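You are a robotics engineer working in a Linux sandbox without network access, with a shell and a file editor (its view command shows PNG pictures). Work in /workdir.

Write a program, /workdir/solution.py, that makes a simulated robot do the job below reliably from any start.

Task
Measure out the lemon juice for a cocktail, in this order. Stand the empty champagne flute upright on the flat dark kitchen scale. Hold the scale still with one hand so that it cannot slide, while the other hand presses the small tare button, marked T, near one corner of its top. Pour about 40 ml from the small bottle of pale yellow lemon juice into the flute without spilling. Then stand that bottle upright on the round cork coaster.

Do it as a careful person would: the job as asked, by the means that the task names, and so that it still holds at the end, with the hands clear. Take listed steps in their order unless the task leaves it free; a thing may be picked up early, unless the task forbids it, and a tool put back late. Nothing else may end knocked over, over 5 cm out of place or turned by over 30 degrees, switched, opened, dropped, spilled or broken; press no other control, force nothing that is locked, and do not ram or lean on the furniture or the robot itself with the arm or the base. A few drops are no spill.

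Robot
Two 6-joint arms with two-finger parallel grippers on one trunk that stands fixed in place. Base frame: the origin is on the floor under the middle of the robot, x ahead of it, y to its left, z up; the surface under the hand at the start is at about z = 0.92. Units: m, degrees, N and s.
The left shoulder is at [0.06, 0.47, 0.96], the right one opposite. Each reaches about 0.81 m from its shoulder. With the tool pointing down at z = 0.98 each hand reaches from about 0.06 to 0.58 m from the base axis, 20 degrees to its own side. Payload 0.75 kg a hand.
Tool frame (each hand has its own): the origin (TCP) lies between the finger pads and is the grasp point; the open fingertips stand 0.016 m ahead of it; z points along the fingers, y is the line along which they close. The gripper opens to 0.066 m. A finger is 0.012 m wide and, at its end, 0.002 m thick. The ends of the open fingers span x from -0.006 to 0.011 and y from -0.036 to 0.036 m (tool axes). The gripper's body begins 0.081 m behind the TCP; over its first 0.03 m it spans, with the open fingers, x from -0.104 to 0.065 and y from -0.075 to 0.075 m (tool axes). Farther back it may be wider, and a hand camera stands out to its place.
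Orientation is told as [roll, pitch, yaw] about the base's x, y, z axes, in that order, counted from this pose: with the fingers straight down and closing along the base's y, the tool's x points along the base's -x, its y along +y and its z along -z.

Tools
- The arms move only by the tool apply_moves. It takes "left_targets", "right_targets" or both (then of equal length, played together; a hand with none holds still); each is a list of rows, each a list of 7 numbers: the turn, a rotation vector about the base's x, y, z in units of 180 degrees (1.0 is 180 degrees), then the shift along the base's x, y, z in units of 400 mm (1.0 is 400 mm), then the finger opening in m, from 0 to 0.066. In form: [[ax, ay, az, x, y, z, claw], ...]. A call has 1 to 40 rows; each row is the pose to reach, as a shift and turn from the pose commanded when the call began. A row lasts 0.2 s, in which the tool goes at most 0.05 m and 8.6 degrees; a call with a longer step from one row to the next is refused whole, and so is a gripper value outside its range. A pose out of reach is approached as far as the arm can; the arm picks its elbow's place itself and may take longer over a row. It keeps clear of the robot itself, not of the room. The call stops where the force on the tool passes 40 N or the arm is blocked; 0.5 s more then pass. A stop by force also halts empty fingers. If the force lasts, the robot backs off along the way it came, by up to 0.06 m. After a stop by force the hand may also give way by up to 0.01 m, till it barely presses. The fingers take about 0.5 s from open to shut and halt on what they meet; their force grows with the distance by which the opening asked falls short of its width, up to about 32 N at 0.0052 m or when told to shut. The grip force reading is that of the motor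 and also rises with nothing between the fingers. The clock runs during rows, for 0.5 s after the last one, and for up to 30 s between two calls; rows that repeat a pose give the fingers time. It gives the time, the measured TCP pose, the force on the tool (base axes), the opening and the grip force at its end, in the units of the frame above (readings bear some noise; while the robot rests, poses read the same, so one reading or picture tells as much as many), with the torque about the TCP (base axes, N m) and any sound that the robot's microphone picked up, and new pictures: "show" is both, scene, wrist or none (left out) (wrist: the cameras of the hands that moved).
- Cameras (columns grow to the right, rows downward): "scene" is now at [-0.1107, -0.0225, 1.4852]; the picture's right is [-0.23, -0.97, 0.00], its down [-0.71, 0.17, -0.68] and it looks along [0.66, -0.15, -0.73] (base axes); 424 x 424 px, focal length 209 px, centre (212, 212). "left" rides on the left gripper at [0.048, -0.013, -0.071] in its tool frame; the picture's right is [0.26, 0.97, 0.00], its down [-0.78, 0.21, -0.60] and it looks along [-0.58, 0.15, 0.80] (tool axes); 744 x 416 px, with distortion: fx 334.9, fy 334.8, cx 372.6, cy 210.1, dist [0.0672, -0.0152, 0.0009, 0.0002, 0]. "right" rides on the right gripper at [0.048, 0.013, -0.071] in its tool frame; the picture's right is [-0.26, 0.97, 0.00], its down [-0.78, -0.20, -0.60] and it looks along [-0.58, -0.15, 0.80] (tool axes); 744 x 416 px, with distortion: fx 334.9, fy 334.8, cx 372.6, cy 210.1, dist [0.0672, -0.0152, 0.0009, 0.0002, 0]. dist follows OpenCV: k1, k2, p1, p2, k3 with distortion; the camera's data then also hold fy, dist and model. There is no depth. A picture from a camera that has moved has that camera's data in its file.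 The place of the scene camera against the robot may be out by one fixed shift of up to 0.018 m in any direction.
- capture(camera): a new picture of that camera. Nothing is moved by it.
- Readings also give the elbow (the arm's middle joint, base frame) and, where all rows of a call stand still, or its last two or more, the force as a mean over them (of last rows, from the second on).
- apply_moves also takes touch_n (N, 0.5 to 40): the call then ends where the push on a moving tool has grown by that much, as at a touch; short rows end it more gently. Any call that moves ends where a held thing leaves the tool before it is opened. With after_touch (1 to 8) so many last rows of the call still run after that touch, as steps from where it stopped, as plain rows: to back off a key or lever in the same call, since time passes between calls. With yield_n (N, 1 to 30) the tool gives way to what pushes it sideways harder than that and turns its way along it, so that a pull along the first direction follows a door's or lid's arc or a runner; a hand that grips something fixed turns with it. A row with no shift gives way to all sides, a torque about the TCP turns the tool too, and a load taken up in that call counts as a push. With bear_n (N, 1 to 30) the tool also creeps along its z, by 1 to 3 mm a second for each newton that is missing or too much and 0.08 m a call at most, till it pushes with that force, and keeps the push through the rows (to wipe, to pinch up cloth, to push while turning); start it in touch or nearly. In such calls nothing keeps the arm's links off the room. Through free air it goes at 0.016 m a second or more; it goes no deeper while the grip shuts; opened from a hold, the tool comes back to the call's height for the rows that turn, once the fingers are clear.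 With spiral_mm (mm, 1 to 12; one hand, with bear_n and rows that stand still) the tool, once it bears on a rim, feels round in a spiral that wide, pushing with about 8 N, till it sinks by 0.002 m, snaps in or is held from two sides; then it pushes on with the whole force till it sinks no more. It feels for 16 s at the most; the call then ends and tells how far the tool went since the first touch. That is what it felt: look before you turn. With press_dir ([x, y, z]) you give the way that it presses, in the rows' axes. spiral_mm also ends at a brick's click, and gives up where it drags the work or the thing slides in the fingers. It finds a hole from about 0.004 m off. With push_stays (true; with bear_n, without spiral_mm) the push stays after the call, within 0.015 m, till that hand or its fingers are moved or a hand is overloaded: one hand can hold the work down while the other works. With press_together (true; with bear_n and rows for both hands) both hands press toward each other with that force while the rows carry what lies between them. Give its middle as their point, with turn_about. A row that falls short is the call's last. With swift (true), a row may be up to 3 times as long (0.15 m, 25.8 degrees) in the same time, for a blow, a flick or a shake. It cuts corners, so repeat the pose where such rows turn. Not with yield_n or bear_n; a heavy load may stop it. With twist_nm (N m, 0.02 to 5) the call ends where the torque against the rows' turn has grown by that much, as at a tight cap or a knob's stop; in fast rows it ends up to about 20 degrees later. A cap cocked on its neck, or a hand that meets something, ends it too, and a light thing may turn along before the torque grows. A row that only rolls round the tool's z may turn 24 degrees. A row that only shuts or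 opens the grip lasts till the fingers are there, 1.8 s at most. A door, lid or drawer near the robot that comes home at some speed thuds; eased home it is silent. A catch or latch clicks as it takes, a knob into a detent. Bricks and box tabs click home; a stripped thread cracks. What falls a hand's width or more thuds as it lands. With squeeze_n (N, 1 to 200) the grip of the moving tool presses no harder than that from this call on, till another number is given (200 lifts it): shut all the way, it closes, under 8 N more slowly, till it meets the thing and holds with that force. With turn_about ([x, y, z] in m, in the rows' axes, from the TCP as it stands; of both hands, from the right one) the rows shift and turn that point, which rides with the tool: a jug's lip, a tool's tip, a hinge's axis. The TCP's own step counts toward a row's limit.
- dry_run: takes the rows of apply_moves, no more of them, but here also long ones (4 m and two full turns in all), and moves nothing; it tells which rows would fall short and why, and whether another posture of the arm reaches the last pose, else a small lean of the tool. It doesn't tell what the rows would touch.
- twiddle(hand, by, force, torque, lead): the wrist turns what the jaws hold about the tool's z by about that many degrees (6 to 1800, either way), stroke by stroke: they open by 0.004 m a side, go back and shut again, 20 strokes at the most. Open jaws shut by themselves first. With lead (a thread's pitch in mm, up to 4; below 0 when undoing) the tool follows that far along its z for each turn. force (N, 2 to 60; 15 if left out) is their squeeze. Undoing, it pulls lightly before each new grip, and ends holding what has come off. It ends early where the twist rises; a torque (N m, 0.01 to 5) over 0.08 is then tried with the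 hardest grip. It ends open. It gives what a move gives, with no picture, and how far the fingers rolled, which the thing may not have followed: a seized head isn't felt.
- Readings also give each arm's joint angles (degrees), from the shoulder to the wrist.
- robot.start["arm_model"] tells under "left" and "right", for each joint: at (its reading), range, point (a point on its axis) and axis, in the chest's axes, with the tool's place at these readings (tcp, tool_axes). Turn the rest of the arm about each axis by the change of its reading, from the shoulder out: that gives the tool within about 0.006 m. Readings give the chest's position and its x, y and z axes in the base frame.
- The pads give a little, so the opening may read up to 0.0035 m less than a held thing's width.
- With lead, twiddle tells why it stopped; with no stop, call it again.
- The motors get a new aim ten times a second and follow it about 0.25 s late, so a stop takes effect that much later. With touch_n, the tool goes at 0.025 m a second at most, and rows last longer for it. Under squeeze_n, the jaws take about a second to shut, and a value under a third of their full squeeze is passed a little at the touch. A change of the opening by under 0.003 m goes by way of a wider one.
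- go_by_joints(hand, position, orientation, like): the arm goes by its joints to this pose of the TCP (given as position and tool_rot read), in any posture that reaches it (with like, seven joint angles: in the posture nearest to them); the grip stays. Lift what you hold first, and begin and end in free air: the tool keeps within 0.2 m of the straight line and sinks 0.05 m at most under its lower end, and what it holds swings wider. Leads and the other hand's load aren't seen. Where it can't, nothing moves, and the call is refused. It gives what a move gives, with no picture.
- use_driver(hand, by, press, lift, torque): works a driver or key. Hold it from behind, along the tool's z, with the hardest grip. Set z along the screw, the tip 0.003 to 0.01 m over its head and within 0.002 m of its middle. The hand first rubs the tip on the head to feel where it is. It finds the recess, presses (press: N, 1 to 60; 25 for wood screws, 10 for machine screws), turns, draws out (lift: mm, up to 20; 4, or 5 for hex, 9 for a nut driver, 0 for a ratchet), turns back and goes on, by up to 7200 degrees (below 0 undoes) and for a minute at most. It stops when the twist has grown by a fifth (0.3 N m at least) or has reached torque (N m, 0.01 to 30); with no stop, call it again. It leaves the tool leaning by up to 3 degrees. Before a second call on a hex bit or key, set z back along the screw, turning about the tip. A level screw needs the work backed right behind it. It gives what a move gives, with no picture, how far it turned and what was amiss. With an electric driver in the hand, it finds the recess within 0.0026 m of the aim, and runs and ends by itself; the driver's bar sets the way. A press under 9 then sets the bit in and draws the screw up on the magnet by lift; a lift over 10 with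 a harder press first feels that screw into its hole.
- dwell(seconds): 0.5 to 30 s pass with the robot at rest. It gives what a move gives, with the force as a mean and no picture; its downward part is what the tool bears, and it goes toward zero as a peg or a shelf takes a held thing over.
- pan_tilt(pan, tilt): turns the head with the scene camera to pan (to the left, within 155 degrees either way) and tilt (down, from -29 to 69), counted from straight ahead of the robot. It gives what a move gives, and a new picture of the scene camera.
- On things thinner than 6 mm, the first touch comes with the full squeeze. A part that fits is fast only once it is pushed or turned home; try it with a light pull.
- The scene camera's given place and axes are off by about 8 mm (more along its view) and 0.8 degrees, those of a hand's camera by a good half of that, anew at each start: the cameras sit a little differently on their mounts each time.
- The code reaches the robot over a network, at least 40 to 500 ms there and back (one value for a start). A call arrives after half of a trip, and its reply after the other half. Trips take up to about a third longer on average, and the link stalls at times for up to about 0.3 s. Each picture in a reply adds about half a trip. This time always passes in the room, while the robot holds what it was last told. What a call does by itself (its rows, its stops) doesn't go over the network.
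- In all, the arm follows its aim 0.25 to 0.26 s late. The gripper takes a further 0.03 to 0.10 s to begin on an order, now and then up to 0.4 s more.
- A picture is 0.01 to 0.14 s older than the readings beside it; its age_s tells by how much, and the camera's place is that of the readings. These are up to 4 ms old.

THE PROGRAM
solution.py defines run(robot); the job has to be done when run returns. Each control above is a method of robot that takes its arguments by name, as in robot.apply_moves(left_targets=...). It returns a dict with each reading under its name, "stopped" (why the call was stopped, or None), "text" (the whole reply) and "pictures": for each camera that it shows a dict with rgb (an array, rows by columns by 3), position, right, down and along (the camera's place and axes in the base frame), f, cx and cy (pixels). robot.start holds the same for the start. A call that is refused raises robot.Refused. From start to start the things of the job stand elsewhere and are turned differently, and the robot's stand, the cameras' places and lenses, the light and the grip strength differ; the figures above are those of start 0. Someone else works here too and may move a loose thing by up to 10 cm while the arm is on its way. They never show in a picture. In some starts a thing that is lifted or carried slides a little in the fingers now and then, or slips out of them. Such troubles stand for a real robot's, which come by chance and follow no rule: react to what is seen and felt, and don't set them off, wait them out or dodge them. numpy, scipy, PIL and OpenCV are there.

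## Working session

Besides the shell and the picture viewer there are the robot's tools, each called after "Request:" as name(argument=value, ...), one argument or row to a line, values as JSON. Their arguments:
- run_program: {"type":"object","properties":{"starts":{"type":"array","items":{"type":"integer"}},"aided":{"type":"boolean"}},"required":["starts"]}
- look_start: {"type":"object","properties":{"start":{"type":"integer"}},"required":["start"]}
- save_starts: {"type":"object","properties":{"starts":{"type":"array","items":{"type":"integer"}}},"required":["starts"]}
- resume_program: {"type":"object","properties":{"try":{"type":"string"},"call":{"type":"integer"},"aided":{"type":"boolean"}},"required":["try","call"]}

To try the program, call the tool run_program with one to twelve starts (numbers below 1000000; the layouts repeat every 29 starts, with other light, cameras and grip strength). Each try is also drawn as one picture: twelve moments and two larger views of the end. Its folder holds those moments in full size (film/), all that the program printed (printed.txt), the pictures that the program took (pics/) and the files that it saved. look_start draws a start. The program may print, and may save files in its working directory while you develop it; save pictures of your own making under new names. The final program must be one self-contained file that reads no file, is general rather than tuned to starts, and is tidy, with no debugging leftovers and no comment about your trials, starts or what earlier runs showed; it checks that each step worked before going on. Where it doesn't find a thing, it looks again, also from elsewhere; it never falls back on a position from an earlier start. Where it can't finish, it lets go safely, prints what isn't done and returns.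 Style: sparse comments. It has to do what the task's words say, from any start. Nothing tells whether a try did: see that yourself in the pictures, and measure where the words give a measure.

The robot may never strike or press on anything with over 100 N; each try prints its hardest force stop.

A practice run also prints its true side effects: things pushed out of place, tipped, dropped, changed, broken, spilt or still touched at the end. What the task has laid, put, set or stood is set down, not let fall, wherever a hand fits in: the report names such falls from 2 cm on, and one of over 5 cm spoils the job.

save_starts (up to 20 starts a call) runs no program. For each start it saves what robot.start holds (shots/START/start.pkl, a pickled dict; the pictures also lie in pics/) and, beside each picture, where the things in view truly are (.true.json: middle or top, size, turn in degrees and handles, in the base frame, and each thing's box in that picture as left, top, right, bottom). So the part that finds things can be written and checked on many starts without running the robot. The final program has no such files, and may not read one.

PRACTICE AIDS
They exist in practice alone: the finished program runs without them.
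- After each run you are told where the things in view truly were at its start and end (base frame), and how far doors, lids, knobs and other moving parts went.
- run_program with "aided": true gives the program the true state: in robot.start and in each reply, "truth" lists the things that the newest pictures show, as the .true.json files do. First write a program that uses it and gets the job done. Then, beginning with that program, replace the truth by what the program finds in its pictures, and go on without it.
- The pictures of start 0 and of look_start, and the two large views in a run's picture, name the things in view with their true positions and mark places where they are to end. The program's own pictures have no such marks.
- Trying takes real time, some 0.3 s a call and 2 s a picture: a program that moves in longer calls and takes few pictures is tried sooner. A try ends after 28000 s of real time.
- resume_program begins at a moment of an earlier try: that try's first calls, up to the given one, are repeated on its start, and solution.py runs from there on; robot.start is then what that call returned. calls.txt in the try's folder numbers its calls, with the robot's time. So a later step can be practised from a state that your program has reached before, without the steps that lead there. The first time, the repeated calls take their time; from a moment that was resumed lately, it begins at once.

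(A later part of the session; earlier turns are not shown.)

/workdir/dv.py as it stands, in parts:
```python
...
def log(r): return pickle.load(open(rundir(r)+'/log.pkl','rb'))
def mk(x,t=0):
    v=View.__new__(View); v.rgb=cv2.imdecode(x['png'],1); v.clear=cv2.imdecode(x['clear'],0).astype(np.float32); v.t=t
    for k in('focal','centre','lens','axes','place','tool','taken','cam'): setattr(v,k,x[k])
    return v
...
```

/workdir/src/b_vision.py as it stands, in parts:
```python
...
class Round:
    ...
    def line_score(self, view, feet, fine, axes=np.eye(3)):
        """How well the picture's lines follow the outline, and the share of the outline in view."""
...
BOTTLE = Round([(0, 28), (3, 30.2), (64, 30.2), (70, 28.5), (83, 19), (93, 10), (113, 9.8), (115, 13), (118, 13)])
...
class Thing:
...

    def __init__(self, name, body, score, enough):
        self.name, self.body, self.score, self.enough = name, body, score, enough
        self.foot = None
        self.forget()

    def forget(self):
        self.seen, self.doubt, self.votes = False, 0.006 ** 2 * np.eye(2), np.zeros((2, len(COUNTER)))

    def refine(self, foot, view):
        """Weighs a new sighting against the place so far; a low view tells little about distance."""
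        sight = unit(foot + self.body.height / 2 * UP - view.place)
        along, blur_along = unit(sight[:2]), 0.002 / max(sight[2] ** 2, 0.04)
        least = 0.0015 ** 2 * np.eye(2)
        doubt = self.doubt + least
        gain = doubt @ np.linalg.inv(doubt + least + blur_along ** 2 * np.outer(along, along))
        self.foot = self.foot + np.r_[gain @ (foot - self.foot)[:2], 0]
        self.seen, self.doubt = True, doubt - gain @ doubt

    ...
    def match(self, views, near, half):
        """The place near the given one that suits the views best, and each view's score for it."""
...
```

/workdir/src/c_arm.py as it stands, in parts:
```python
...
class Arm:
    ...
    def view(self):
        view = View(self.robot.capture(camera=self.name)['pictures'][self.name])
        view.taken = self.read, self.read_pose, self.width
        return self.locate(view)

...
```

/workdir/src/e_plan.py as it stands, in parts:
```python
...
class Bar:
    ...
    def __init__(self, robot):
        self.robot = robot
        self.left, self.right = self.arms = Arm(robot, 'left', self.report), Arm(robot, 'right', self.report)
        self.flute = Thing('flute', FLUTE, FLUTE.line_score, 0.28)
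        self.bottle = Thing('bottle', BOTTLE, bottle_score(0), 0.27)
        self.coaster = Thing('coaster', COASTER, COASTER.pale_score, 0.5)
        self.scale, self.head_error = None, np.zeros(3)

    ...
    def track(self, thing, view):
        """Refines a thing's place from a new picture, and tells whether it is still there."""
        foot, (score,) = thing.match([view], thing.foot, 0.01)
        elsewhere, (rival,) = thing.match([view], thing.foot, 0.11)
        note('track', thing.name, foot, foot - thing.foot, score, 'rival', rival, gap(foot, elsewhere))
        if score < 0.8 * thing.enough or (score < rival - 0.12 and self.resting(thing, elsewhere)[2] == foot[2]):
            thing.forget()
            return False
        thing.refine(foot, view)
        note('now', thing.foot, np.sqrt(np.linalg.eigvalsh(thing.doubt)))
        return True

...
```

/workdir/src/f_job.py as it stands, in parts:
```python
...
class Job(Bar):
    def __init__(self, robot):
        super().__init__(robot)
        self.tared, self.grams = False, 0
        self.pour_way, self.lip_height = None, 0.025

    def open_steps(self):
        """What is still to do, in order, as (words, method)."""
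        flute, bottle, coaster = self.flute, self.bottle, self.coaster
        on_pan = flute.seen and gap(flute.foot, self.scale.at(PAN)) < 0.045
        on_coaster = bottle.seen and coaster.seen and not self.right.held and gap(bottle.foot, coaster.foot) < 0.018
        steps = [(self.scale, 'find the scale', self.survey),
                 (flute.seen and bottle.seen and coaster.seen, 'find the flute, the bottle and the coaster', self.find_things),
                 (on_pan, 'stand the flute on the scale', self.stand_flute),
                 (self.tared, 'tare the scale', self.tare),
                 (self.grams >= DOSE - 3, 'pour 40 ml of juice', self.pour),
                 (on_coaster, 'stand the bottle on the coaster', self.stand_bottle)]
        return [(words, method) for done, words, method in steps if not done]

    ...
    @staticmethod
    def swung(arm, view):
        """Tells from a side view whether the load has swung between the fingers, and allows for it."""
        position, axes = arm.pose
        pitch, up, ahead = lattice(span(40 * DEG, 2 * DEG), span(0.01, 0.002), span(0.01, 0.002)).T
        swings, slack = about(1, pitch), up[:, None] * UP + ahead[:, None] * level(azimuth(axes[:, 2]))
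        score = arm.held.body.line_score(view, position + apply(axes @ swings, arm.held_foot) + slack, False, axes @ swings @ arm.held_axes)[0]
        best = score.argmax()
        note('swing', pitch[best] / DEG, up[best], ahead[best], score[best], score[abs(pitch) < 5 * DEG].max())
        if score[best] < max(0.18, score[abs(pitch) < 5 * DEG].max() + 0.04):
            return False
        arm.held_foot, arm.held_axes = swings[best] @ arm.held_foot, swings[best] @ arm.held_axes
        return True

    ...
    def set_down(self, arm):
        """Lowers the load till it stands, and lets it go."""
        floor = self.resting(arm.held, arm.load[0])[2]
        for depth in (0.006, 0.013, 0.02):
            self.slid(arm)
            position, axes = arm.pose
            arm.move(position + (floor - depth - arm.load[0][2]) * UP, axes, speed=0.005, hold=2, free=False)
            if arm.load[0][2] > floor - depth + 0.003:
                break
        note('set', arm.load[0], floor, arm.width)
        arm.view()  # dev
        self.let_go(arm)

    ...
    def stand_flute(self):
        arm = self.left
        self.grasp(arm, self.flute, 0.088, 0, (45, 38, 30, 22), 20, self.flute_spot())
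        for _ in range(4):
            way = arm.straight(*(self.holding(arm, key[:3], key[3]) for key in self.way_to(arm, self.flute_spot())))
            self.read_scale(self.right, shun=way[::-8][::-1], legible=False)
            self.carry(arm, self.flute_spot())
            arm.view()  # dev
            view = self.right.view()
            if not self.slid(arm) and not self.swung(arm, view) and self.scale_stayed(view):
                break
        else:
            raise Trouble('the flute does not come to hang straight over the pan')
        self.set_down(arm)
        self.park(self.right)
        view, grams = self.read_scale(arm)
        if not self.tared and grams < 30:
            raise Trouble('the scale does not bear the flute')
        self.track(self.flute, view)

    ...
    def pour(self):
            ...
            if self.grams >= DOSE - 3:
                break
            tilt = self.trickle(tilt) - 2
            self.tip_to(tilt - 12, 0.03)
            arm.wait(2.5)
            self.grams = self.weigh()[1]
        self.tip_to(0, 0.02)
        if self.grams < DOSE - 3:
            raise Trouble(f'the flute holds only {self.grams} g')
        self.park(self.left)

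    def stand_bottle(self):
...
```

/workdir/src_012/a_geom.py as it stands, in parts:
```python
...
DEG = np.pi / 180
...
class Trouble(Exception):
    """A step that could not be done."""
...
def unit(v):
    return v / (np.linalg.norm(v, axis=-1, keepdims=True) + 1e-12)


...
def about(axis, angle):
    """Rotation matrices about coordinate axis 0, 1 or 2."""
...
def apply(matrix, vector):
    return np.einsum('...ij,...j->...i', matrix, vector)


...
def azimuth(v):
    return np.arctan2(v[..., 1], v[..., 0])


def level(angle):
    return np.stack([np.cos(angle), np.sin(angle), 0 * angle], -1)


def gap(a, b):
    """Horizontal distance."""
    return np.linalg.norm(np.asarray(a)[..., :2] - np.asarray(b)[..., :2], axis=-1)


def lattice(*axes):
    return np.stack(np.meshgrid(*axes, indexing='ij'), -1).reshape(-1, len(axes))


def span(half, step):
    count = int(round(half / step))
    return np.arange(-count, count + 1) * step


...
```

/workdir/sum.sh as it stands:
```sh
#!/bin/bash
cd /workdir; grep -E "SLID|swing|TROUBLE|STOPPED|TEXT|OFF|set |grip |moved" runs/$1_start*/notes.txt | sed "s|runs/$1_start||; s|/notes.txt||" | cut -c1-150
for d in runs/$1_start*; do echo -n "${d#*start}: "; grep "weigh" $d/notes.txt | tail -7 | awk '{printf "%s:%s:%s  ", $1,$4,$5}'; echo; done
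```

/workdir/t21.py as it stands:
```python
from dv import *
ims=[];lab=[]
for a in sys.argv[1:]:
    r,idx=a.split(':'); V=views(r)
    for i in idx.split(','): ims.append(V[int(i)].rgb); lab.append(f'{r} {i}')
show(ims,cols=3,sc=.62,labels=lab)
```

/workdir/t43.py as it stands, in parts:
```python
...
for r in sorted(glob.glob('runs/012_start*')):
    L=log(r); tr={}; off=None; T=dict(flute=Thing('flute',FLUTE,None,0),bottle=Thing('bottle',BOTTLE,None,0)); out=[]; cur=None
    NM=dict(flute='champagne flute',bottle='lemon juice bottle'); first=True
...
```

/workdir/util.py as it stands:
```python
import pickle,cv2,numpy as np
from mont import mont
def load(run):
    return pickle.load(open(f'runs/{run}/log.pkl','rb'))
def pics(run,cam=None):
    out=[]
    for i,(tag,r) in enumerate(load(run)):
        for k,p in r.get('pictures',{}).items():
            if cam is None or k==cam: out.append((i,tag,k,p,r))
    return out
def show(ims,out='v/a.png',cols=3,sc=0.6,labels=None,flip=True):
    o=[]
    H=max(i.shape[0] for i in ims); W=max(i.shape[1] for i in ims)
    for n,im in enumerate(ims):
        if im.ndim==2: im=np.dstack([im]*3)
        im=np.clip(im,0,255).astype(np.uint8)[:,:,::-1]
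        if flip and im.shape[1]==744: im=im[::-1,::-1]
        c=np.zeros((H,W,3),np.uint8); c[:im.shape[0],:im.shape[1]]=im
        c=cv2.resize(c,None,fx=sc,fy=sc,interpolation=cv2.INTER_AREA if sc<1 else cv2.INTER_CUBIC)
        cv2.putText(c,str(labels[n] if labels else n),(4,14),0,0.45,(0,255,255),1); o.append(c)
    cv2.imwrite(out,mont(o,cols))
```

```bash
cd /workdir; sed -n '/STEP pour/,$p' runs/013_start220/notes.txt | grep -v weigh | cut -c1-140; grep weigh runs/013_start220/notes.txt | awk '{printf "%s:%s:%s ", $2,$5,$NF}'; echo; grep weigh runs/013_start103/notes.txt | awk '{printf "%s:%s:%s ", $2,$5,$NF}'; timeout 100 python3 t21.py 013_start220:41,013_start220:44,013_start220:73,013_start103:43,013_start103:46,013_start103:75,013_start105:41,013_start105:44,013_start105:75
```

```text
 217.6 v37 STEP pour 40 ml of juice
 221.8 v38 track bottle [0.4515 -0.128 0.92] [0.0005 0.0015 0.] 0.5987 rival 0.5987 0.
 221.8 v38 now [0.4509 -0.1286 0.92] [0.0013 0.0024]
 221.8 v38 grasp bottle -24.0 6.0
 225.1 v39 track bottle [0.4509 -0.1281 0.92] [0. 0.0005 0.] 0.4788 rival 0.4788 0.
 225.1 v39 now [0.4509 -0.1283 0.92] [0.0012 0.0027]
 228.3 v40 track bottle [0.4529 -0.1278 0.92] [0.002 0.0005 0.] 0.4648 rival 0.4648 0.
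 228.3 v40 now [0.451 -0.1282 0.92] [0.0012 0.003]
 240.9 v40 grip 0.0186 [-0.0036 -0.001 0.1054]
 240.9 v41 pour -20.0 1.
 246.2 v42 scale [0.4956 0.1486 0.9396] [0.0003 0.0003 0.0016] -90.4 0.6396
 246.2 v42 grams 0
 246.2 v42 track flute [0.5058 0.1333 0.938] [0.006 -0.001 0.] 0.3379 rival 0.3379 0.
 246.2 v42 now [0.502 0.1356 0.938] [0.0013 0.0023]
 257.4 v43 track flute [0.5055 0.1336 0.938] [0.0035 -0.002 0.] 0.31 rival 0.31 0.
 257.4 v43 now [0.5023 0.1359 0.938] [0.0012 0.0027]
 302.9 v70 STEP stand the bottle on the coaster
 304.0 v71 coaster 0. 0. [-0.114 -0.114 0.] 0.
 304.0 v71 carry -20.0 0.03 0.
 315.6 v72 coaster 0.3498 0.4409 [-0.002 0.0015 0.] 0.7653
 318.3 v72 set [0.6451 -0.032 0.926] 0.926 0.0169
 325.2 v73 STEP find the flute, the bottle and the coaster
 330.4 v74 track coaster [0.6455 -0.036 0.92] [0. 0. 0.] 0.8447 rival 0.8447 0.
 330.4 v74 now [0.6455 -0.036 0.92] [0.0015 0.0042]
 333.2 v75 track bottle [0.6311 -0.038 0.926] [-0.014 -0.006 0.] 0.3256 rival 0.3753 0.0025
 333.2 v75 now [0.6373 -0.0347 0.926] [0.0015 0.0042]
 339.2 v76 head [0.012 0.0015 0.] 0.6428
v45:69.8:0.0181 v46:71.1:0.0181 v47:73.3:0.0181 v48:74.8:0.0181 v49:75.9:0.0181 v51:77.3:0.0181 v52:79.3:0.0181 v53:80.2:0.0169 v54:80.2:0.0169 v55:80.2:0.0169 v57:80.1:0.0169 v58:81.4:0.0169 v59:83.1:0.0169 v60:83.2:0.0169 v61:83.3:0.0169 v63:83.3:0.0169 v64:84.3:0.0169 v65:84.3:0.0169 v66:85.1:0.0169 v67:85.1:0.0169 v69:85.1:0.0169 v70:71.2:0.0169 
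v47:70.0:0.0171 v48:71.3:0.0171 v49:72.9:0.0171 v50:74.2:0.0171 v51:76.3:0.0171 v53:78.0:0.0171 v54:79.5:0.0171 v55:79.6:0.0171 v56:79.6:0.0171 v57:79.6:0.0171 v59:80.5:0.0171 v60:81.4:0.0171 v61:81.6:0.0171 v62:81.6:0.0171 v63:83.0:0.0171 v65:84.2:0.0171 v66:84.3:0.0171 v67:84.4:0.0171 v68:84.3:0.0171 v69:84.3:0.0171 v71:84.3:0.0171 v72:70.6:0.0171 Traceback (most recent call last):
  File "/workdir/t21.py", line 4, in <module>
    r,idx=a.split(':'); V=views(r)
    ^^^^^
ValueError: too many values to unpack (expected 2)
```

View /workdir/v/a.png

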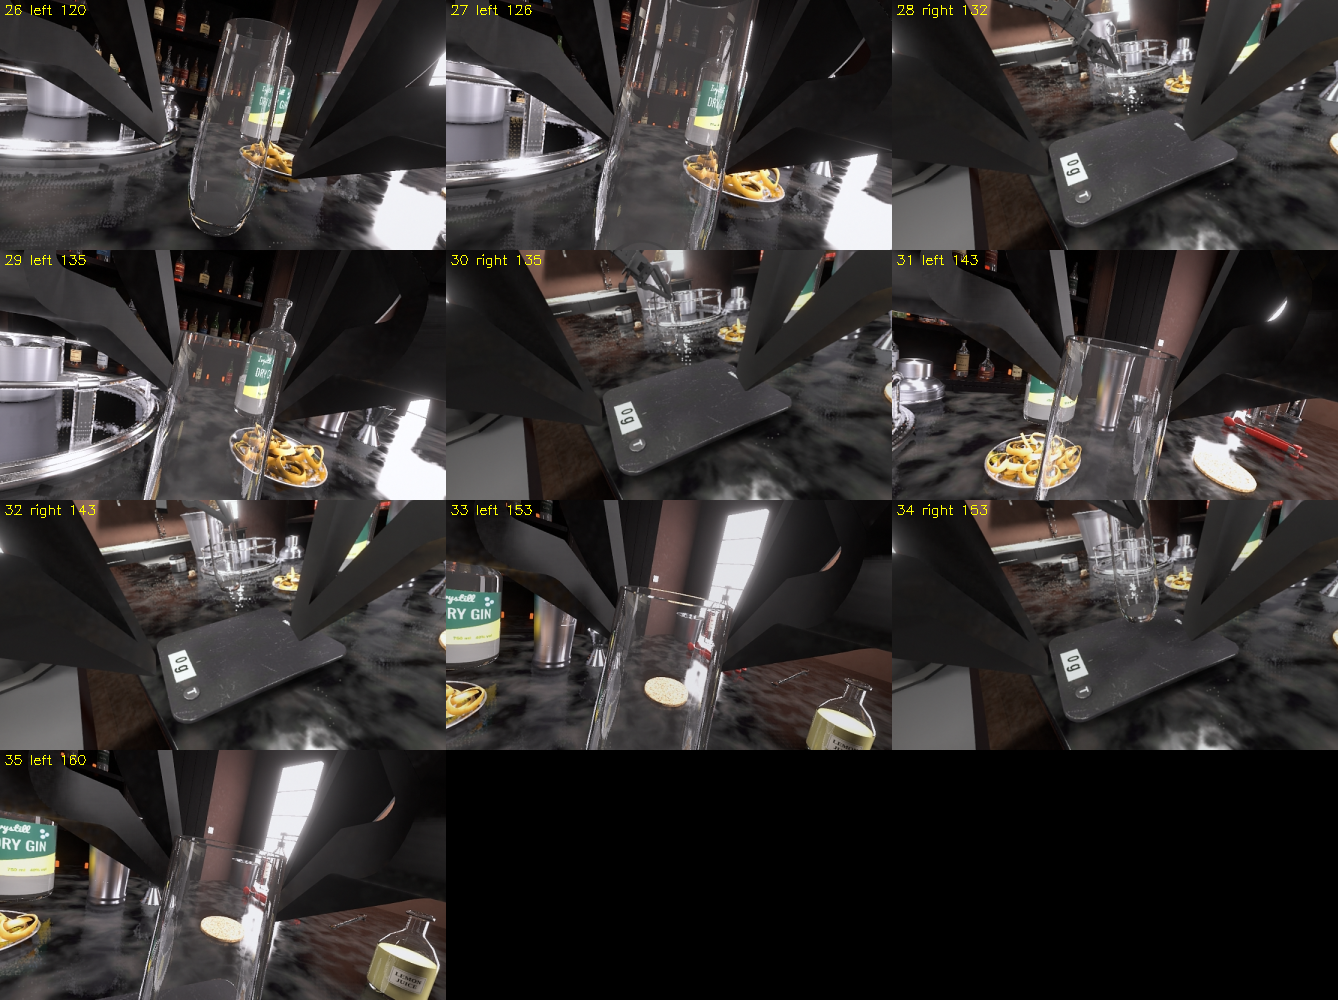

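```bash
cd /workdir; timeout 100 python3 t21.py 013_start220:41,50,56,73 013_start103:43,45,58,75 013_start105:41,44,56,75
```

```text
(no output)
```

View /workdir/v/a.png

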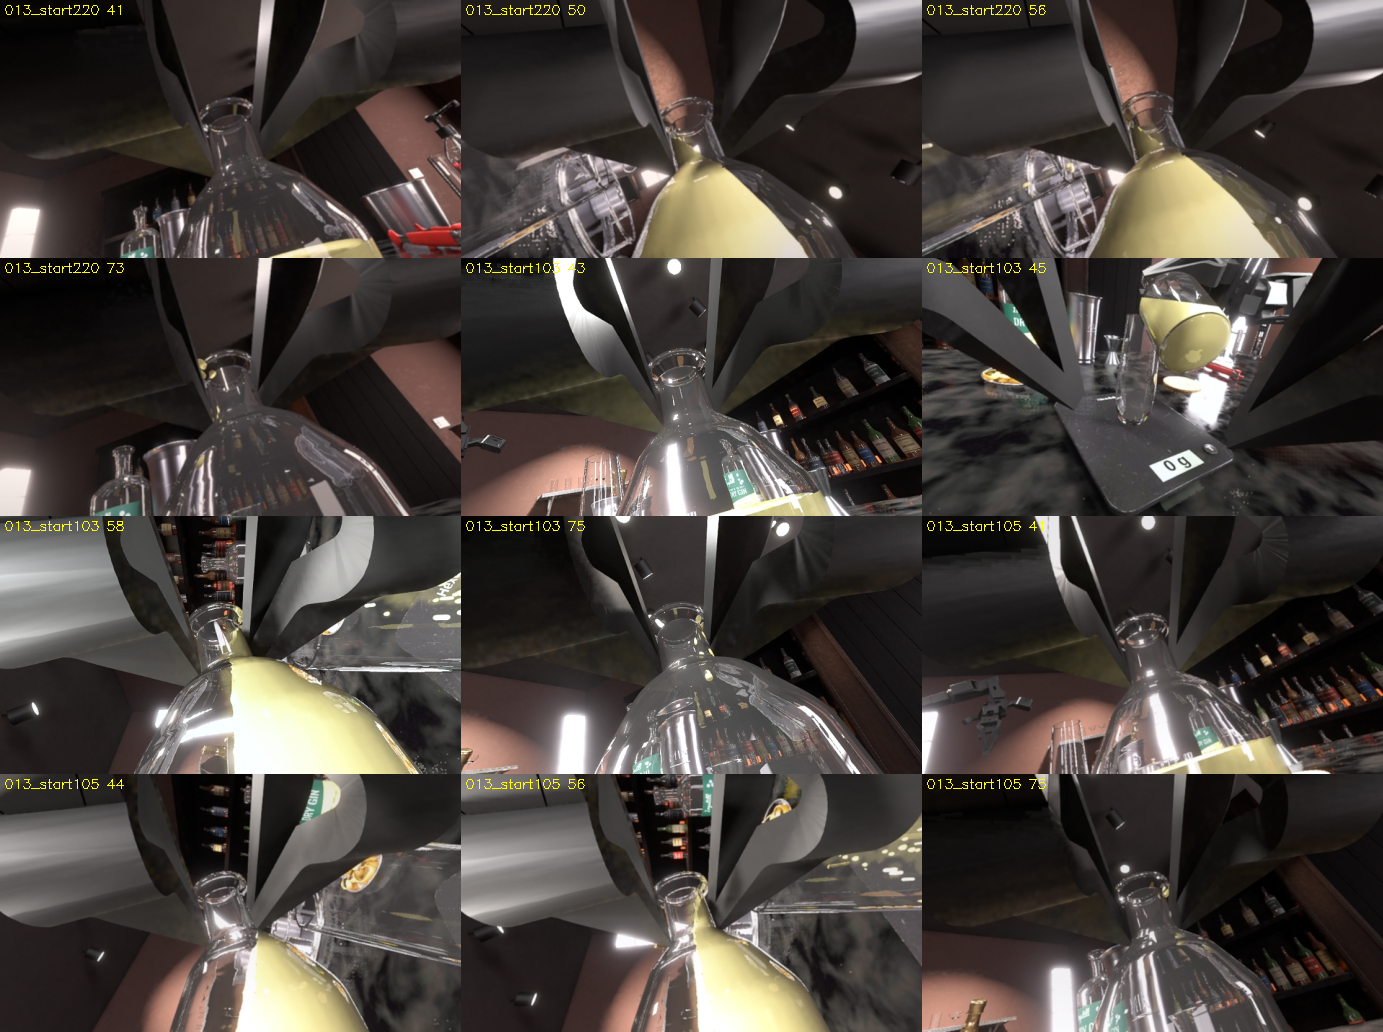

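```bash
cd /workdir; cat > t44.py <<'E'
from dv import *
def fit(body,v,hf,ha,ups,fine):
    position,axes=v.tool
    pitch,up,ahead=lattice(span(24*DEG,2*DEG),ups,span(.008,.002)).T
    sw=about(1,pitch); slack=up[:,None]*ha[:,2]+ahead[:,None]*level(azimuth((ha.T)[:,2]))@ha.T
    feet=position+apply(axes@sw,hf+slack)
    s=body.line_score(v,feet,fine,axes@sw@ha)[0]; b=s.argmax()
    return f'p{pitch[b]/DEG:.0f} u{up[b]*1e3:.0f} a{ahead[b]*1e3:.0f} s{s[b]:.2f}/{s[abs(pitch)<3*DEG].max():.2f} foot{(feet[b]-position-axes@hf)@level(azimuth(axes[:,2]))*1e3:.0f}'
for r in sorted(glob.glob('runs/01[123]_start*')):
    L=log(r); out=[]; st=None
    for k,t,x in L:
        if k=='note' and x[0]=='grip' and x[1]<.03: st='grip'; d=x[2]
        if k=='note' and x[0]=='set' and st: st='set'
        if k=='view' and x['cam']=='right' and st in('grip','set'):
            v=mk(x); p,R=v.tool
            if st=='grip': ha=R.T; hf=R.T@(-d)*[1,0,1]
            out.append(st+' '+fit(BOTTLE,v,hf,ha,span(.008,.002),False)); st='held' if st=='grip' else None
    print(r[5:].replace('start',''),*out,sep=' | ')
E
timeout 500 python3 t44.py
```

```text
011_14 | grip p2 u2 a2 s0.15/0.15 foot-2 | set p0 u4 a2 s0.17/0.17 foot2
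011_29 | grip p-2 u0 a2 s0.16/0.16 foot6 | set p-4 u-2 a-4 s0.18/0.17 foot3
011_31 | grip p2 u4 a8 s0.16/0.16 foot4 | set p-18 u2 a8 s0.15/0.14 foot39
011_34 | grip p0 u2 a2 s0.17/0.17 foot2 | set p6 u2 a8 s0.16/0.16 foot-3
011_45 | grip p-18 u4 a6 s0.12/0.10 foot37 | set p2 u4 a2 s0.13/0.13 foot-2 | grip p4 u2 a4 s0.15/0.14 foot-3 | set p-2 u6 a8 s0.14/0.14 foot11
011_47 | grip p0 u4 a6 s0.14/0.14 foot6 | set p-4 u6 a8 s0.15/0.15 foot15
012_20 | grip p-20 u4 a8 s0.14/0.14 foot42 | set p-2 u4 a2 s0.16/0.16 foot5
012_21 | grip p2 u2 a6 s0.17/0.17 foot2 | set p-4 u-2 a-4 s0.15/0.15 foot3
012_23 | grip p-6 u0 a4 s0.13/0.13 foot15 | set p8 u-2 a-2 s0.10/0.08 foot-17 | grip p-4 u-2 a4 s0.19/0.19 foot11 | set p-20 u-4 a6 s0.15/0.15 foot42
012_25 | grip p0 u0 a0 s0.14/0.14 foot-0 | set p-4 u4 a4 s0.15/0.14 foot11
012_27 | grip p4 u4 a4 s0.12/0.12 foot-3 | grip p0 u4 a8 s0.16/0.16 foot8 | set p0 u0 a6 s0.14/0.14 foot6
012_28 | grip p2 u2 a6 s0.13/0.13 foot2 | grip p-8 u-4 a-2 s0.12/0.12 foot13 | set p2 u2 a4 s0.18/0.18 foot0
013_1004 | grip p-10 u0 a2 s0.13/0.12 foot20 | set p-2 u0 a4 s0.15/0.15 foot8
013_103 | grip p-4 u8 a8 s0.15/0.15 foot15 | set p10 u8 a0 s0.13/0.10 foot-17 | grip p-6 u8 a8 s0.15/0.15 foot18 | set p-4 u8 a8 s0.15/0.14 foot15
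013_105 | grip p2 u-4 a0 s0.15/0.15 foot-4 | set p-6 u2 a8 s0.13/0.13 foot18
013_161 | grip p4 u2 a2 s0.18/0.18 foot-5 | set p0 u4 a4 s0.19/0.19 foot4
013_220 | grip p-2 u4 a4 s0.12/0.12 foot8 | set p12 u4 a0 s0.11/0.08 foot-21
013_333 | grip p0 u-2 a0 s0.15/0.15 foot-0 | set p-2 u0 a-2 s0.14/0.14 foot2
```

```bash
cd /workdir; python3 - <<'E'
def sub(f,a,b,n=1):
    s=open(f).read(); assert s.count(a)==n,(f,a,s.count(a))
    open(f,'w').write(s.replace(a,b))
B,P,J='src/b_vision.py','src/e_plan.py','src/f_job.py'
sub(B,'False, 0.006 ** 2 * np.eye(2)','False, 0.01 ** 2 * np.eye(2)')
sub(P,'thing.match([view], thing.foot, 0.01)','thing.match([view], thing.foot, 0.01 if thing.seen else 0.02)')
sub(J,'for depth in (0.006, 0.013, 0.02):','for depth in np.arange(0.006, 0.045, 0.007):')
sub(J,'gap(bottle.foot, coaster.foot) < 0.018','gap(bottle.foot, coaster.foot) < 0.016')
E
timeout 300 python3 t43.py; ./build.sh; python3 -c "
print([(s,s%29) for s in (116,118,122,125,127,143)])"
```

```text
20 grip flute [ 1 -1] [3 0]d4 [0 2]d4 grip bottle [0 1] [-1  1]d1 [-2  1]d1
21 grip flute [-4  2] [ 1 -1]d0 [-2  1]d3 grip bottle [ 2 -1] [-1  1]d1 [-1  1]d0
23 grip flute [-2 -2] [ 3 -3]d1 [ 2 -2]d2 [-1  1]d4 grip bottle [2 0] [-2  0]d1 [-2  0]d0 [ 0 -1]d1 grip bottle [ 0 -2] [-1 -1]d1 [-1 -2]d0
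25 grip flute [-3  0] [-4  1]d9 [-3  1]d1 grip bottle [2 1] [-3  1]d0 [-3  1]d1
27 grip flute [-5  0] [ 4 -1]d4 [3 1]d3 grip bottle [0 3] [2 1]d1 grip bottle [-2  1] [2 0]d0 [ 1 -1]d2
28 grip flute [-1  0] [ 7 -5]d18 [-1  0]d10 grip bottle [-3  0] [-1  0]d0 [-2  0]d1 grip bottle [0 2]
[(116, 0), (118, 2), (122, 6), (125, 9), (127, 11), (143, 27)]
```

Request:
run_program(
  starts=[116,118,122,125,127,143],
)

```text
start 116: the program ran to its end; ended at 336 s after 198 calls; force stops 0; side effects: none; picture: runs/014_start116/film.png
truly, at the start (base frame, m): champagne flute middle [0.591, 0.04, 0.991], turned -37.0 degrees; kitchen scale pan top [0.413, -0.096, 0.938], turned -91.0 degrees; kitchen scale middle [0.395, -0.096, 0.929], turned -91.0 degrees; lemon juice bottle middle [0.386, -0.273, 0.979], turned -110.0 degrees; coaster middle [0.659, -0.247, 0.923], turned -121.0 degrees; dial middle [0.585, 0.55, 0.968], turned to 0.0 degrees (shut 0.0, open 355.0); gin stopper middle [0.565, 0.395, 0.932], turned -90.0 degrees; kitchen timer middle [0.585, 0.55, 0.937], turned -90.0 degrees; bar spoon middle [0.545, -0.71, 0.924], turned -88.0 degrees
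truly, at the end (base frame, m): champagne flute middle [0.417, -0.097, 1.009], turned -50.0 degrees; kitchen scale pan top [0.413, -0.096, 0.938], turned -91.0 degrees; kitchen scale middle [0.395, -0.096, 0.929], turned -91.0 degrees; kitchen scale tare button middle [0.308, -0.15, 0.939], slid to -0.0 (shut 0.0, open 0.002); lemon juice bottle middle [0.664, -0.246, 0.985], turned -99.0 degrees; coaster middle [0.659, -0.247, 0.923], turned -121.0 degrees; dial middle [0.585, 0.55, 0.968], turned to 0.0 degrees (shut 0.0, open 355.0); gin stopper middle [0.565, 0.395, 0.932], turned -90.0 degrees; kitchen timer middle [0.585, 0.55, 0.937], turned -90.0 degrees; bar spoon middle [0.545, -0.71, 0.924], turned -88.0 degrees
truly, parts that move: dial turns from 0 (shut) to 355 (open) degrees: 0 at the start, 0 to 0 on the way, 0 at the end; kitchen scale tare button slides from 0 (shut) to 2 (open) mm: -0 at the start, -0 to 2 on the way, -0 at the end
Done: the scale shows 41 g of juice.
real s 697 robot s 336 views 77 MB 386

start 118: the program ran to its end; ended at 338 s after 199 calls; force stops 0; side effects: none; picture: runs/014_start118/film.png
truly, at the start (base frame, m): champagne flute middle [0.636, 0.281, 0.991], turned -35.0 degrees; kitchen scale pan top [0.568, 0.127, 0.938], turned -90.0 degrees; kitchen scale middle [0.55, 0.127, 0.929], turned -90.0 degrees; lemon juice bottle middle [0.505, -0.067, 0.979], turned 40.0 degrees; coaster middle [0.674, -0.047, 0.923], turned -175.0 degrees; bar spoon middle [0.595, -0.56, 0.924], turned -88.0 degrees; gin stopper middle [0.615, 0.545, 0.932], turned -90.0 degrees; dial middle [0.635, 0.7, 0.968], turned to 0.0 degrees (shut 0.0, open 355.0)
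truly, at the end (base frame, m): champagne flute middle [0.553, 0.11, 1.009], turned -62.0 degrees; kitchen scale pan top [0.568, 0.128, 0.938], turned -90.0 degrees; kitchen scale middle [0.55, 0.127, 0.929], turned -90.0 degrees; kitchen scale tare button middle [0.464, 0.072, 0.939], slid to -0.0 (shut 0.0, open 0.002); lemon juice bottle middle [0.677, -0.043, 0.985], turned 37.0 degrees; coaster middle [0.674, -0.047, 0.923], turned -175.0 degrees; gin stopper middle [0.615, 0.545, 0.932], turned -90.0 degrees; bar spoon middle [0.595, -0.56, 0.924], turned -88.0 degrees; dial middle [0.635, 0.7, 0.968], turned to 0.0 degrees (shut 0.0, open 355.0)
truly, parts that move: dial turns from 0 (shut) to 355 (open) degrees: 0 at the start, 0 to 0 on the way, 0 at the end; kitchen scale tare button slides from 0 (shut) to 2 (open) mm: -0 at the start, -0 to 2 on the way, -0 at the end
Done: the scale shows 40 g of juice.
real s 689 robot s 338 views 77 MB 386

start 122: the program ran to its end; ended at 334 s after 206 calls; force stops 0; side effects: none; picture: runs/014_start122/film.png
truly, at the start (base frame, m): champagne flute middle [0.491, 0.26, 0.991], turned -90.0 degrees; kitchen scale pan top [0.458, 0.114, 0.938], turned -88.0 degrees; kitchen scale middle [0.44, 0.113, 0.929], turned -88.0 degrees; lemon juice bottle middle [0.455, -0.23, 0.979], turned 2.0 degrees; coaster middle [0.634, 0.014, 0.923], turned -4.0 degrees; bar spoon middle [0.595, -0.56, 0.924], turned -88.0 degrees; gin stopper middle [0.615, 0.545, 0.932], turned -90.0 degrees; dial middle [0.635, 0.7, 0.968], turned to 0.0 degrees (shut 0.0, open 355.0)
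truly, at the end (base frame, m): champagne flute middle [0.457, 0.11, 1.009], turned -124.0 degrees; kitchen scale pan top [0.458, 0.114, 0.938], turned -88.0 degrees; kitchen scale middle [0.44, 0.113, 0.929], turned -88.0 degrees; kitchen scale tare button middle [0.356, 0.054, 0.939], slid to -0.0 (shut 0.0, open 0.002); lemon juice bottle middle [0.623, -0.004, 0.985], turned 5.0 degrees; coaster middle [0.634, 0.014, 0.923], turned -4.0 degrees; gin stopper middle [0.615, 0.545, 0.932], turned -90.0 degrees; bar spoon middle [0.595, -0.56, 0.924], turned -88.0 degrees
truly, parts that move: dial turns from 0 (shut) to 355 (open) degrees: 0 at the start, 0 to 0 on the way, 0 at the end; kitchen scale tare button slides from 0 (shut) to 2 (open) mm: -0 at the start, -0 to 2 on the way, -0 at the end
Done: the scale shows 40 g of juice.
real s 649 robot s 334 views 79 MB 386

start 125: the program ran to its end; ended at 339 s after 205 calls; force stops 0; side effects: none; picture: runs/014_start125/film.png
truly, at the start (base frame, m): champagne flute middle [0.586, 0.327, 0.991], turned 142.0 degrees; kitchen scale pan top [0.472, 0.113, 0.938], turned -88.0 degrees; kitchen scale middle [0.454, 0.112, 0.929], turned -88.0 degrees; lemon juice bottle middle [0.482, -0.152, 0.979], turned 118.0 degrees; coaster middle [0.651, -0.017, 0.923], turned -40.0 degrees; bar spoon middle [0.595, -0.51, 0.924], turned -88.0 degrees; gin stopper middle [0.615, 0.595, 0.932], turned -90.0 degrees
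truly, at the end (base frame, m): champagne flute middle [0.471, 0.114, 1.009], turned 107.0 degrees; kitchen scale pan top [0.472, 0.113, 0.938], turned -87.0 degrees; kitchen scale middle [0.454, 0.112, 0.929], turned -87.0 degrees; kitchen scale tare button middle [0.371, 0.053, 0.939], slid to -0.0 (shut 0.0, open 0.002); lemon juice bottle middle [0.651, -0.014, 0.985], turned 123.0 degrees; coaster middle [0.651, -0.017, 0.923], turned -40.0 degrees; bar spoon middle [0.595, -0.51, 0.924], turned -88.0 degrees; gin stopper middle [0.615, 0.595, 0.932], turned -90.0 degrees
truly, parts that move: kitchen scale tare button slides from 0 (shut) to 2 (open) mm: -0 at the start, -0 to 2 on the way, -0 at the end; dial turns from 0 (shut) to 355 (open) degrees: 0 at the start, 0 to 0 on the way, 0 at the end
Done: the scale shows 38 g of juice.
real s 704 robot s 339 views 79 MB 387

start 127: the program ran to its end; ended at 350 s after 198 calls; force stops 0; side effects: none; picture: runs/014_start127/film.png
truly, at the start (base frame, m): champagne flute middle [0.648, 0.137, 0.991], turned 51.0 degrees; kitchen scale pan top [0.515, -0.058, 0.938], turned -104.0 degrees; kitchen scale middle [0.498, -0.054, 0.929], turned -104.0 degrees; lemon juice bottle middle [0.469, -0.358, 0.979], turned -159.0 degrees; coaster middle [0.693, -0.105, 0.923], turned -174.0 degrees; dial middle [0.685, 0.55, 0.968], turned to 0.0 degrees (shut 0.0, open 355.0); gin stopper middle [0.665, 0.395, 0.932], turned -90.0 degrees
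truly, at the end (base frame, m): champagne flute middle [0.517, -0.058, 1.009], turned 48.0 degrees; kitchen scale pan top [0.515, -0.058, 0.938], turned -104.0 degrees; kitchen scale middle [0.498, -0.054, 0.929], turned -104.0 degrees; kitchen scale tare button middle [0.401, -0.086, 0.939], slid to -0.0 (shut 0.0, open 0.002); lemon juice bottle middle [0.685, -0.11, 0.985], turned -130.0 degrees; coaster middle [0.693, -0.105, 0.923], turned -175.0 degrees; dial middle [0.685, 0.55, 0.968], turned to 0.0 degrees (shut 0.0, open 355.0); gin stopper middle [0.665, 0.395, 0.932], turned -90.0 degrees
truly, parts that move: dial turns from 0 (shut) to 355 (open) degrees: 0 at the start, 0 to 0 on the way, 0 at the end; kitchen scale tare button slides from 0 (shut) to 2 (open) mm: -0 at the start, -0 to 2 on the way, -0 at the end
Done: the scale shows 41 g of juice.
real s 710 robot s 350 views 77 MB 386

start 143: the program ran to its end; ended at 375 s after 201 calls; force stops 0; side effects: none; picture: runs/014_start143/film.png
truly, at the start (base frame, m): champagne flute middle [0.655, 0.216, 0.991], turned -173.0 degrees; kitchen scale pan top [0.479, -0.046, 0.938], turned -112.0 degrees; kitchen scale middle [0.462, -0.039, 0.929], turned -112.0 degrees; lemon juice bottle middle [0.494, -0.253, 0.979], turned 100.0 degrees; coaster middle [0.743, -0.212, 0.923], turned 9.0 degrees; gin stopper middle [0.615, 0.445, 0.932], turned -90.0 degrees; dial middle [0.635, 0.6, 0.968], turned to 0.0 degrees (shut 0.0, open 355.0); kitchen timer middle [0.635, 0.6, 0.937], turned -90.0 degrees; bar spoon middle [0.595, -0.66, 0.924], turned -88.0 degrees
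truly, at the end (base frame, m): champagne flute middle [0.48, -0.051, 1.009], turned 167.0 degrees; kitchen scale pan top [0.478, -0.045, 0.938], turned -112.0 degrees; kitchen scale middle [0.462, -0.038, 0.929], turned -112.0 degrees; kitchen scale tare button middle [0.361, -0.057, 0.939], slid to -0.0 (shut 0.0, open 0.002); lemon juice bottle middle [0.74, -0.21, 0.985], turned 94.0 degrees; coaster middle [0.743, -0.212, 0.923], turned 9.0 degrees; gin stopper middle [0.615, 0.445, 0.932], turned -90.0 degrees; dial middle [0.635, 0.6, 0.968], turned to 0.0 degrees (shut 0.0, open 355.0); kitchen timer middle [0.635, 0.6, 0.937], turned -90.0 degrees; bar spoon middle [0.595, -0.66, 0.924], turned -88.0 degrees
truly, parts that move: dial turns from 0 (shut) to 355 (open) degrees: 0 at the start, 0 to 0 on the way, 0 at the end; kitchen scale tare button slides from 0 (shut) to 2 (open) mm: -0 at the start, -0 to 2 on the way, -0 at the end
Done: the scale shows 39 g of juice.
real s 709 robot s 375 views 76 MB 386
```

```bash
cd /workdir; ./sum.sh 014 | grep -vE "swing" | cut -c1-150; sed -n '/STEP stand the bottle/,$p' runs/014_start122/notes.txt | cut -c1-140; timeout 100 python3 t21.py 014_start122:$(sed -n '/STEP stand the bottle/,$p' runs/014_start122/notes.txt | head -1 | awk '{s=substr($2,2); print s+1","s+2","s+3","s+4","s+5","s+6}')
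```

```text
116: 130.7 v26 grip 0.0499 [0.0006 -0.0013 0.0897]
116: 153.4 v30 set [0.4152 -0.1029 0.9392] 0.938 0.0498
116: 235.6 v40 grip 0.0201 [-0.0035 -0.0004 0.1037]
116: 315.7 v72 set [0.6606 -0.2542 0.928] 0.926 0.0197
118: 128.4 v26 grip 0.0512 [-0.0018 0.0005 0.0833]
118: 149.7 v30 set [0.551 0.1108 0.9364] 0.938 0.0512
118: 239.4 v40 grip 0.0196 [-0.0039 -0.0007 0.103]
118: 318.1 v72 set [0.673 -0.0414 0.9289] 0.926 0.0196
122: 119.2 v26 grip 0.0503 [0.0011 0.0005 0.0878]
122: 128.4 v28 SLID 0.0308 0.0466
122: 141.7 v32 set [0.4671 0.1133 0.9373] 0.938 0.0466
122: 230.4 v42 grip 0.0198 [-0.0014 -0.004 0.1035]
122: 313.6 v74 set [0.6443 0.022 0.9309] 0.926 0.0175
125: 128.8 v26 grip 0.0513 [-0.0008 -0.0002 0.0867]
125: 152.2 v30 set [0.4707 0.107 0.9367] 0.938 0.0512
125: 241.2 v40 grip 0.0197 [-0.0038 0.0003 0.1021]
125: 319.7 v74 set [0.6478 -0.0174 0.9257] 0.926 0.0197
127: 130.6 v26 grip 0.0495 [0.0003 -0.0016 0.0882]
127: 156.0 v30 set [0.5144 -0.0612 0.9395] 0.938 0.0495
127: 240.3 v40 grip 0.0186 [-0.0033 0. 0.1034]
127: 316.9 v71 OFF right [34.9 28.6 73.5 -111.9 15.6 113.9] [-0.0636 0.1352 -0.0374 -3.1 -0.243 3.3]
127: 328.8 v72 set [0.6946 -0.1024 0.9265] 0.926 0.017
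143: 135.3 v26 grip 0.05 [0.0011 -0.0001 0.0874]
143: 164.6 v30 set [0.4798 -0.0482 0.9435] 0.938 0.0498
143: 260.5 v40 grip 0.0189 [-0.0027 -0.0003 0.1042]
143: 352.6 v71 set [0.7494 -0.2035 0.9293] 0.926 0.0174
116: 275.1:30:83.1  276.2:31:83.4  277.3:32:84.3  278.4:33:84.8  279.7:36:85.3  281.3:39:85.3  286.1:41:71.5  
118: 278.7:30:84.6  279.9:34:85.2  281.3:36:85.1  282.7:37:85.1  283.8:38:85.5  285.4:39:85.6  290.2:40:71.3  
122: 270.6:26:84.8  271.9:31:85.1  273.1:34:85.1  274.3:37:85.1  275.5:38:85.1  276.9:39:85.1  281.5:40:71.2  
125: 282.6:32:84.2  283.9:34:84.3  285.1:36:84.3  286.5:36:84.3  287.7:37:84.7  289.0:38:84.6  293.6:38:70.8  
127: 285.2:29:84.1  286.7:33:84.2  288.1:35:84.2  289.6:36:84.3  291.2:37:84.9  292.6:39:85.6  297.6:41:71.6  
143: 305.4:26:84.9  307.3:28:86.3  308.8:32:86.6  310.5:36:86.7  312.3:37:86.7  313.7:38:87.4  319.6:39:73.8  
 290.9 v72 STEP stand the bottle on the coaster
 292.0 v73 coaster 0. 0. [0.0105 0.089 0.] 0.4902
 292.0 v73 carry 20.0 0.03 0.1
 310.8 v74 coaster 0.619 0.8134 [0.001 0.0005 0.] 0.769
 313.6 v74 set [0.6443 0.022 0.9309] 0.926 0.0175
 320.0 v75 STEP find the flute, the bottle and the coaster
 325.3 v76 track coaster [0.643 0.019 0.92] [0. 0.0005 0.] 0.8518 rival 0.8518 0.
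 325.3 v76 now [0.6429 0.019 0.92] [0.0015 0.005]
 327.4 v77 track bottle [0.6313 0.0005 0.926] [-0.013 -0.0215 0.] 0.4298 rival 0.4298 0.
 327.4 v77 now [0.639 0.0051 0.926] [0.0015 0.0065]
 333.5 v78 head [0.014 -0.003 0.] 0.5129
```

View /workdir/v/a.png

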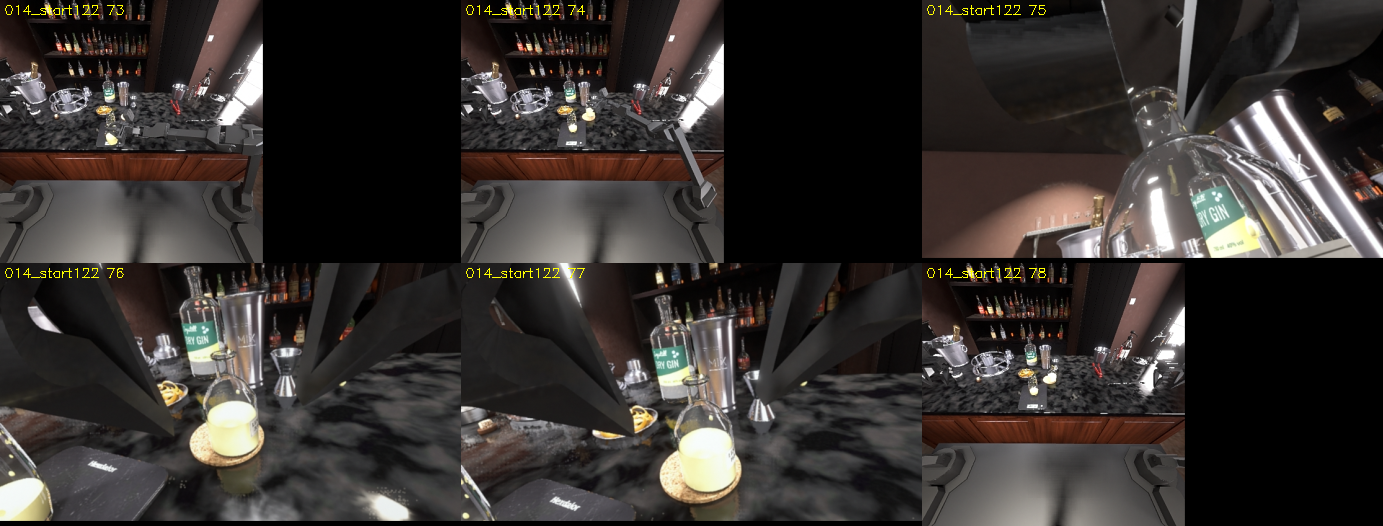

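```bash
cd /workdir; python3 - <<'E'
def sub(f,a,b,n=1):
    s=open(f).read(); assert s.count(a)==n,(f,a,s.count(a))
    open(f,'w').write(s.replace(a,b))
B,P,J='src/b_vision.py','src/e_plan.py','src/f_job.py'
sub(B,'''    def __init__(self, name, body, score, enough):
        self.name, self.body, self.score, self.enough = name, body, score, enough
        self.foot = None
''','''    def __init__(self, name, body, score, enough, range_error=0.0007):
        self.name, self.body, self.score, self.enough = name, body, score, enough
        self.foot, self.range_error = None, range_error
''')
sub(B,'''        along, blur_along = unit(sight[:2]), 0.002 / max(sight[2] ** 2, 0.04)
''','''        error = unit(sight[:2]) * self.range_error / max(sight[2] ** 2, 0.04)
''')
sub(B,'blur_along ** 2 * np.outer(along, along)','np.outer(error, error)')
sub(P,"FLUTE.line_score, 0.28)","FLUTE.line_score, 0.28, range_error=0.002)")
sub(J,'def swung(arm, view):','def swung(arm, view, most):')
sub(J,'lattice(span(40 * DEG, 2 * DEG), span(0.01','lattice(span(most, 2 * DEG), span(0.01')
sub(J,'self.swung(arm, view)','self.swung(arm, view, 40 * DEG)')
sub(J,'''            raise Trouble(f'the flute holds only {self.grams} g')
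''','''            raise Trouble(f'the flute holds only {self.grams} g')
        self.swung(arm, self.left.view(), 14 * DEG)
''')
E
sed -i "s/Thing('flute',FLUTE,None,0)/Thing('flute',FLUTE,None,0,.002)/" t43.py; timeout 300 python3 t43.py; ./build.sh; cat mock2.py | head -70
```

```text
20 grip flute [ 1 -1] [3 0]d4 [0 2]d4 grip bottle [0 1] [-1  1]d1 [-2  1]d1
21 grip flute [-4  2] [ 1 -1]d0 [-2  1]d3 grip bottle [ 2 -1] [-1  1]d1 [-1  1]d0
23 grip flute [-2 -2] [ 3 -3]d1 [ 2 -2]d2 [-1  1]d4 grip bottle [1 0] [-2  0]d1 [-2  0]d0 [ 0 -1]d1 grip bottle [ 0 -2] [-1 -1]d1 [-1 -2]d0
25 grip flute [-3  0] [-4  1]d9 [-3  1]d1 grip bottle [2 1] [-3  1]d0 [-3  1]d1
27 grip flute [-5  0] [ 4 -1]d4 [3 1]d3 grip bottle [1 3] [2 1]d1 grip bottle [-1  1] [2 0]d0 [ 1 -1]d2
28 grip flute [-1  0] [ 7 -5]d18 [-1  0]d10 grip bottle [-2  0] [-1  0]d0 [-2  0]d1 grip bottle [0 2]
import sys,pickle,time,numpy as np,glob,os
from lay import things
for f in sorted(glob.glob('src/[a-y]_*.py')): exec(open(f).read())
np.set_printoptions(suppress=True,linewidth=200,precision=3)
NOTES=[]
def note(*a): NOTES.append(a)
class Mock:
    class Refused(Exception): pass
    def __init__(s,n):
        s.start=pickle.load(open(f'shots/{n}/start.pkl','rb'))
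        s.k={a:Kinematics(s.start,a) for a in('left','right')}; s.q={a:s.k[a].home.copy() for a in s.k}; s.cmd={a:s.k[a].forward(s.q[a]) for a in s.k}
        s.w={a:.066 for a in s.k}; s.t=0; s.n=0; s.pics=0; s.job=None; s.worst=(1,None); s.jump=0
    def reply(s,cams=()):
        r=dict(s.start); r['t']=s.t; r['stopped']=None; r['pictures']={k:s.start['pictures'][k] for k in cams}; s.n+=1; s.pics+=len(cams)
        for a,k in s.k.items():
            p,R=k.forward(s.q[a]); r[a+'_position']=list(p); r[a+'_tool_rot']=list(Rotation.from_matrix(R@TOOL_DOWN.T).as_euler('xyz',degrees=True))
            r[a+'_joint angles']=list(np.insert(s.q[a]*k.sign/DEG,2,0)); r[a+'_width']=s.w[a]
        return r
    def apply_moves(s,left_targets=None,right_targets=None,**kw):
        for a,rows in(('left',left_targets),('right',right_targets)):
            if rows is None: continue
            assert 1<=len(rows)<=40
            p0,R0=lp,lR=s.cmd[a]
            for r in rows:
                p=p0+0.4*np.array(r[3:6]); R=turn(np.pi*np.array(r[:3]))@R0
                if np.linalg.norm(p-lp)>0.05 or np.linalg.norm(turn_of(R@lR.T))>8.6*DEG: print('STEP TOO LONG',np.linalg.norm(p-lp),np.linalg.norm(turn_of(R@lR.T))/DEG)
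                up=max(0,.938-(p+R@FINGER_TIP)[2])
                q,m=s.k[a].inverse(p+up*UP,R,s.q[a]); s.jump=max(s.jump,abs(q-s.q[a]).max()/DEG); s.q[a]=q; lp,lR=p,R
                if m<0: print('short',a,m,q/DEG)
                w=r[6]
                for th in (s.job.flute,s.job.bottle):
                    if th.foot is not None and gap(p,th.foot)<.012 and p[2]<th.foot[2]+th.body.height: w=max(w,2*th.body.radius_at(p[2]-th.foot[2]))
                arm=getattr(s.job,a)
                if arm.held and r[6]==0: w=s.w[a]
                s.w[a]=w
            s.cmd[a]=lp,lR; s.t+=0.2*len(rows)+.8
        return s.reply()
    def capture(s,camera): return s.reply([camera])
    def dwell(s,seconds): s.t+=seconds; return s.reply()
    def pan_tilt(s,pan,tilt): return s.reply(['scene'])
def go(n,shake=0,seed=0):
    T=things(n); m=Mock(n); NOTES.clear(); rng=np.random.default_rng(seed+n)
    P={k:np.r_[T[v]['centre'][:2],TABLE] for k,v in dict(flute='champagne flute',bottle='lemon juice bottle',coaster='coaster',scale='kitchen scale').items()}
    sc=Scale(P['scale']+[0,0,.018],about(2,T['kitchen scale']['yaw']*DEG),.9)
    if shake:
        for _ in range(99):
            k=rng.choice(['flute','bottle','coaster']); p=P[k]+shake*level(rng.uniform(0,7))
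            if all(gap(p,P[o])>.09 for o in('flute','bottle','coaster') if o!=k) and (abs((p-sc.origin)@sc.axes)[:2]>np.array(SCALE_SIZE)/2+.04).any() and .31<p[0]<.75: P[k]=p; print('  moved',k,p[:2]); break
    g=globals()
    g['search_scale']=lambda *a,**k:[sc]; g['fit_scale']=g['find_scale']=lambda *a,**k:sc
    g['fit_mount']=lambda *a:(np.zeros(6),None); g['calibrate']=lambda s,*a:(sc,np.zeros(len(s)))
    Thing.vote=lambda s,*a:None; Thing.likeliest=lambda s,*a:P[s.name]
    Thing.match=lambda s,views,near,half,*a:(near,np.ones(len(views)))
    if 'stub' in g: stub(m,P,sc)
    init=Job.__init__
    def keep(s,r): init(s,r); m.job=s
    Job.__init__=keep; t0=time.time()
    try: run(m)
    finally: Job.__init__=init
    print(n,'t',round(m.t),'calls',m.n,'pics',m.pics,'cpu',round(time.time()-t0),'jump',round(m.jump),[(a[0],*[round(float(x),2) for x in a[1:] if not isinstance(x,str)]) for a in NOTES if a[0] in('grasp','carry','hover','pour')])
if os.path.exists('stub.py'): exec(open('stub.py').read())
if __name__=='__main__':
    for n in (sys.argv[2:] or range(29)): go(int(n),float(sys.argv[1]))
```

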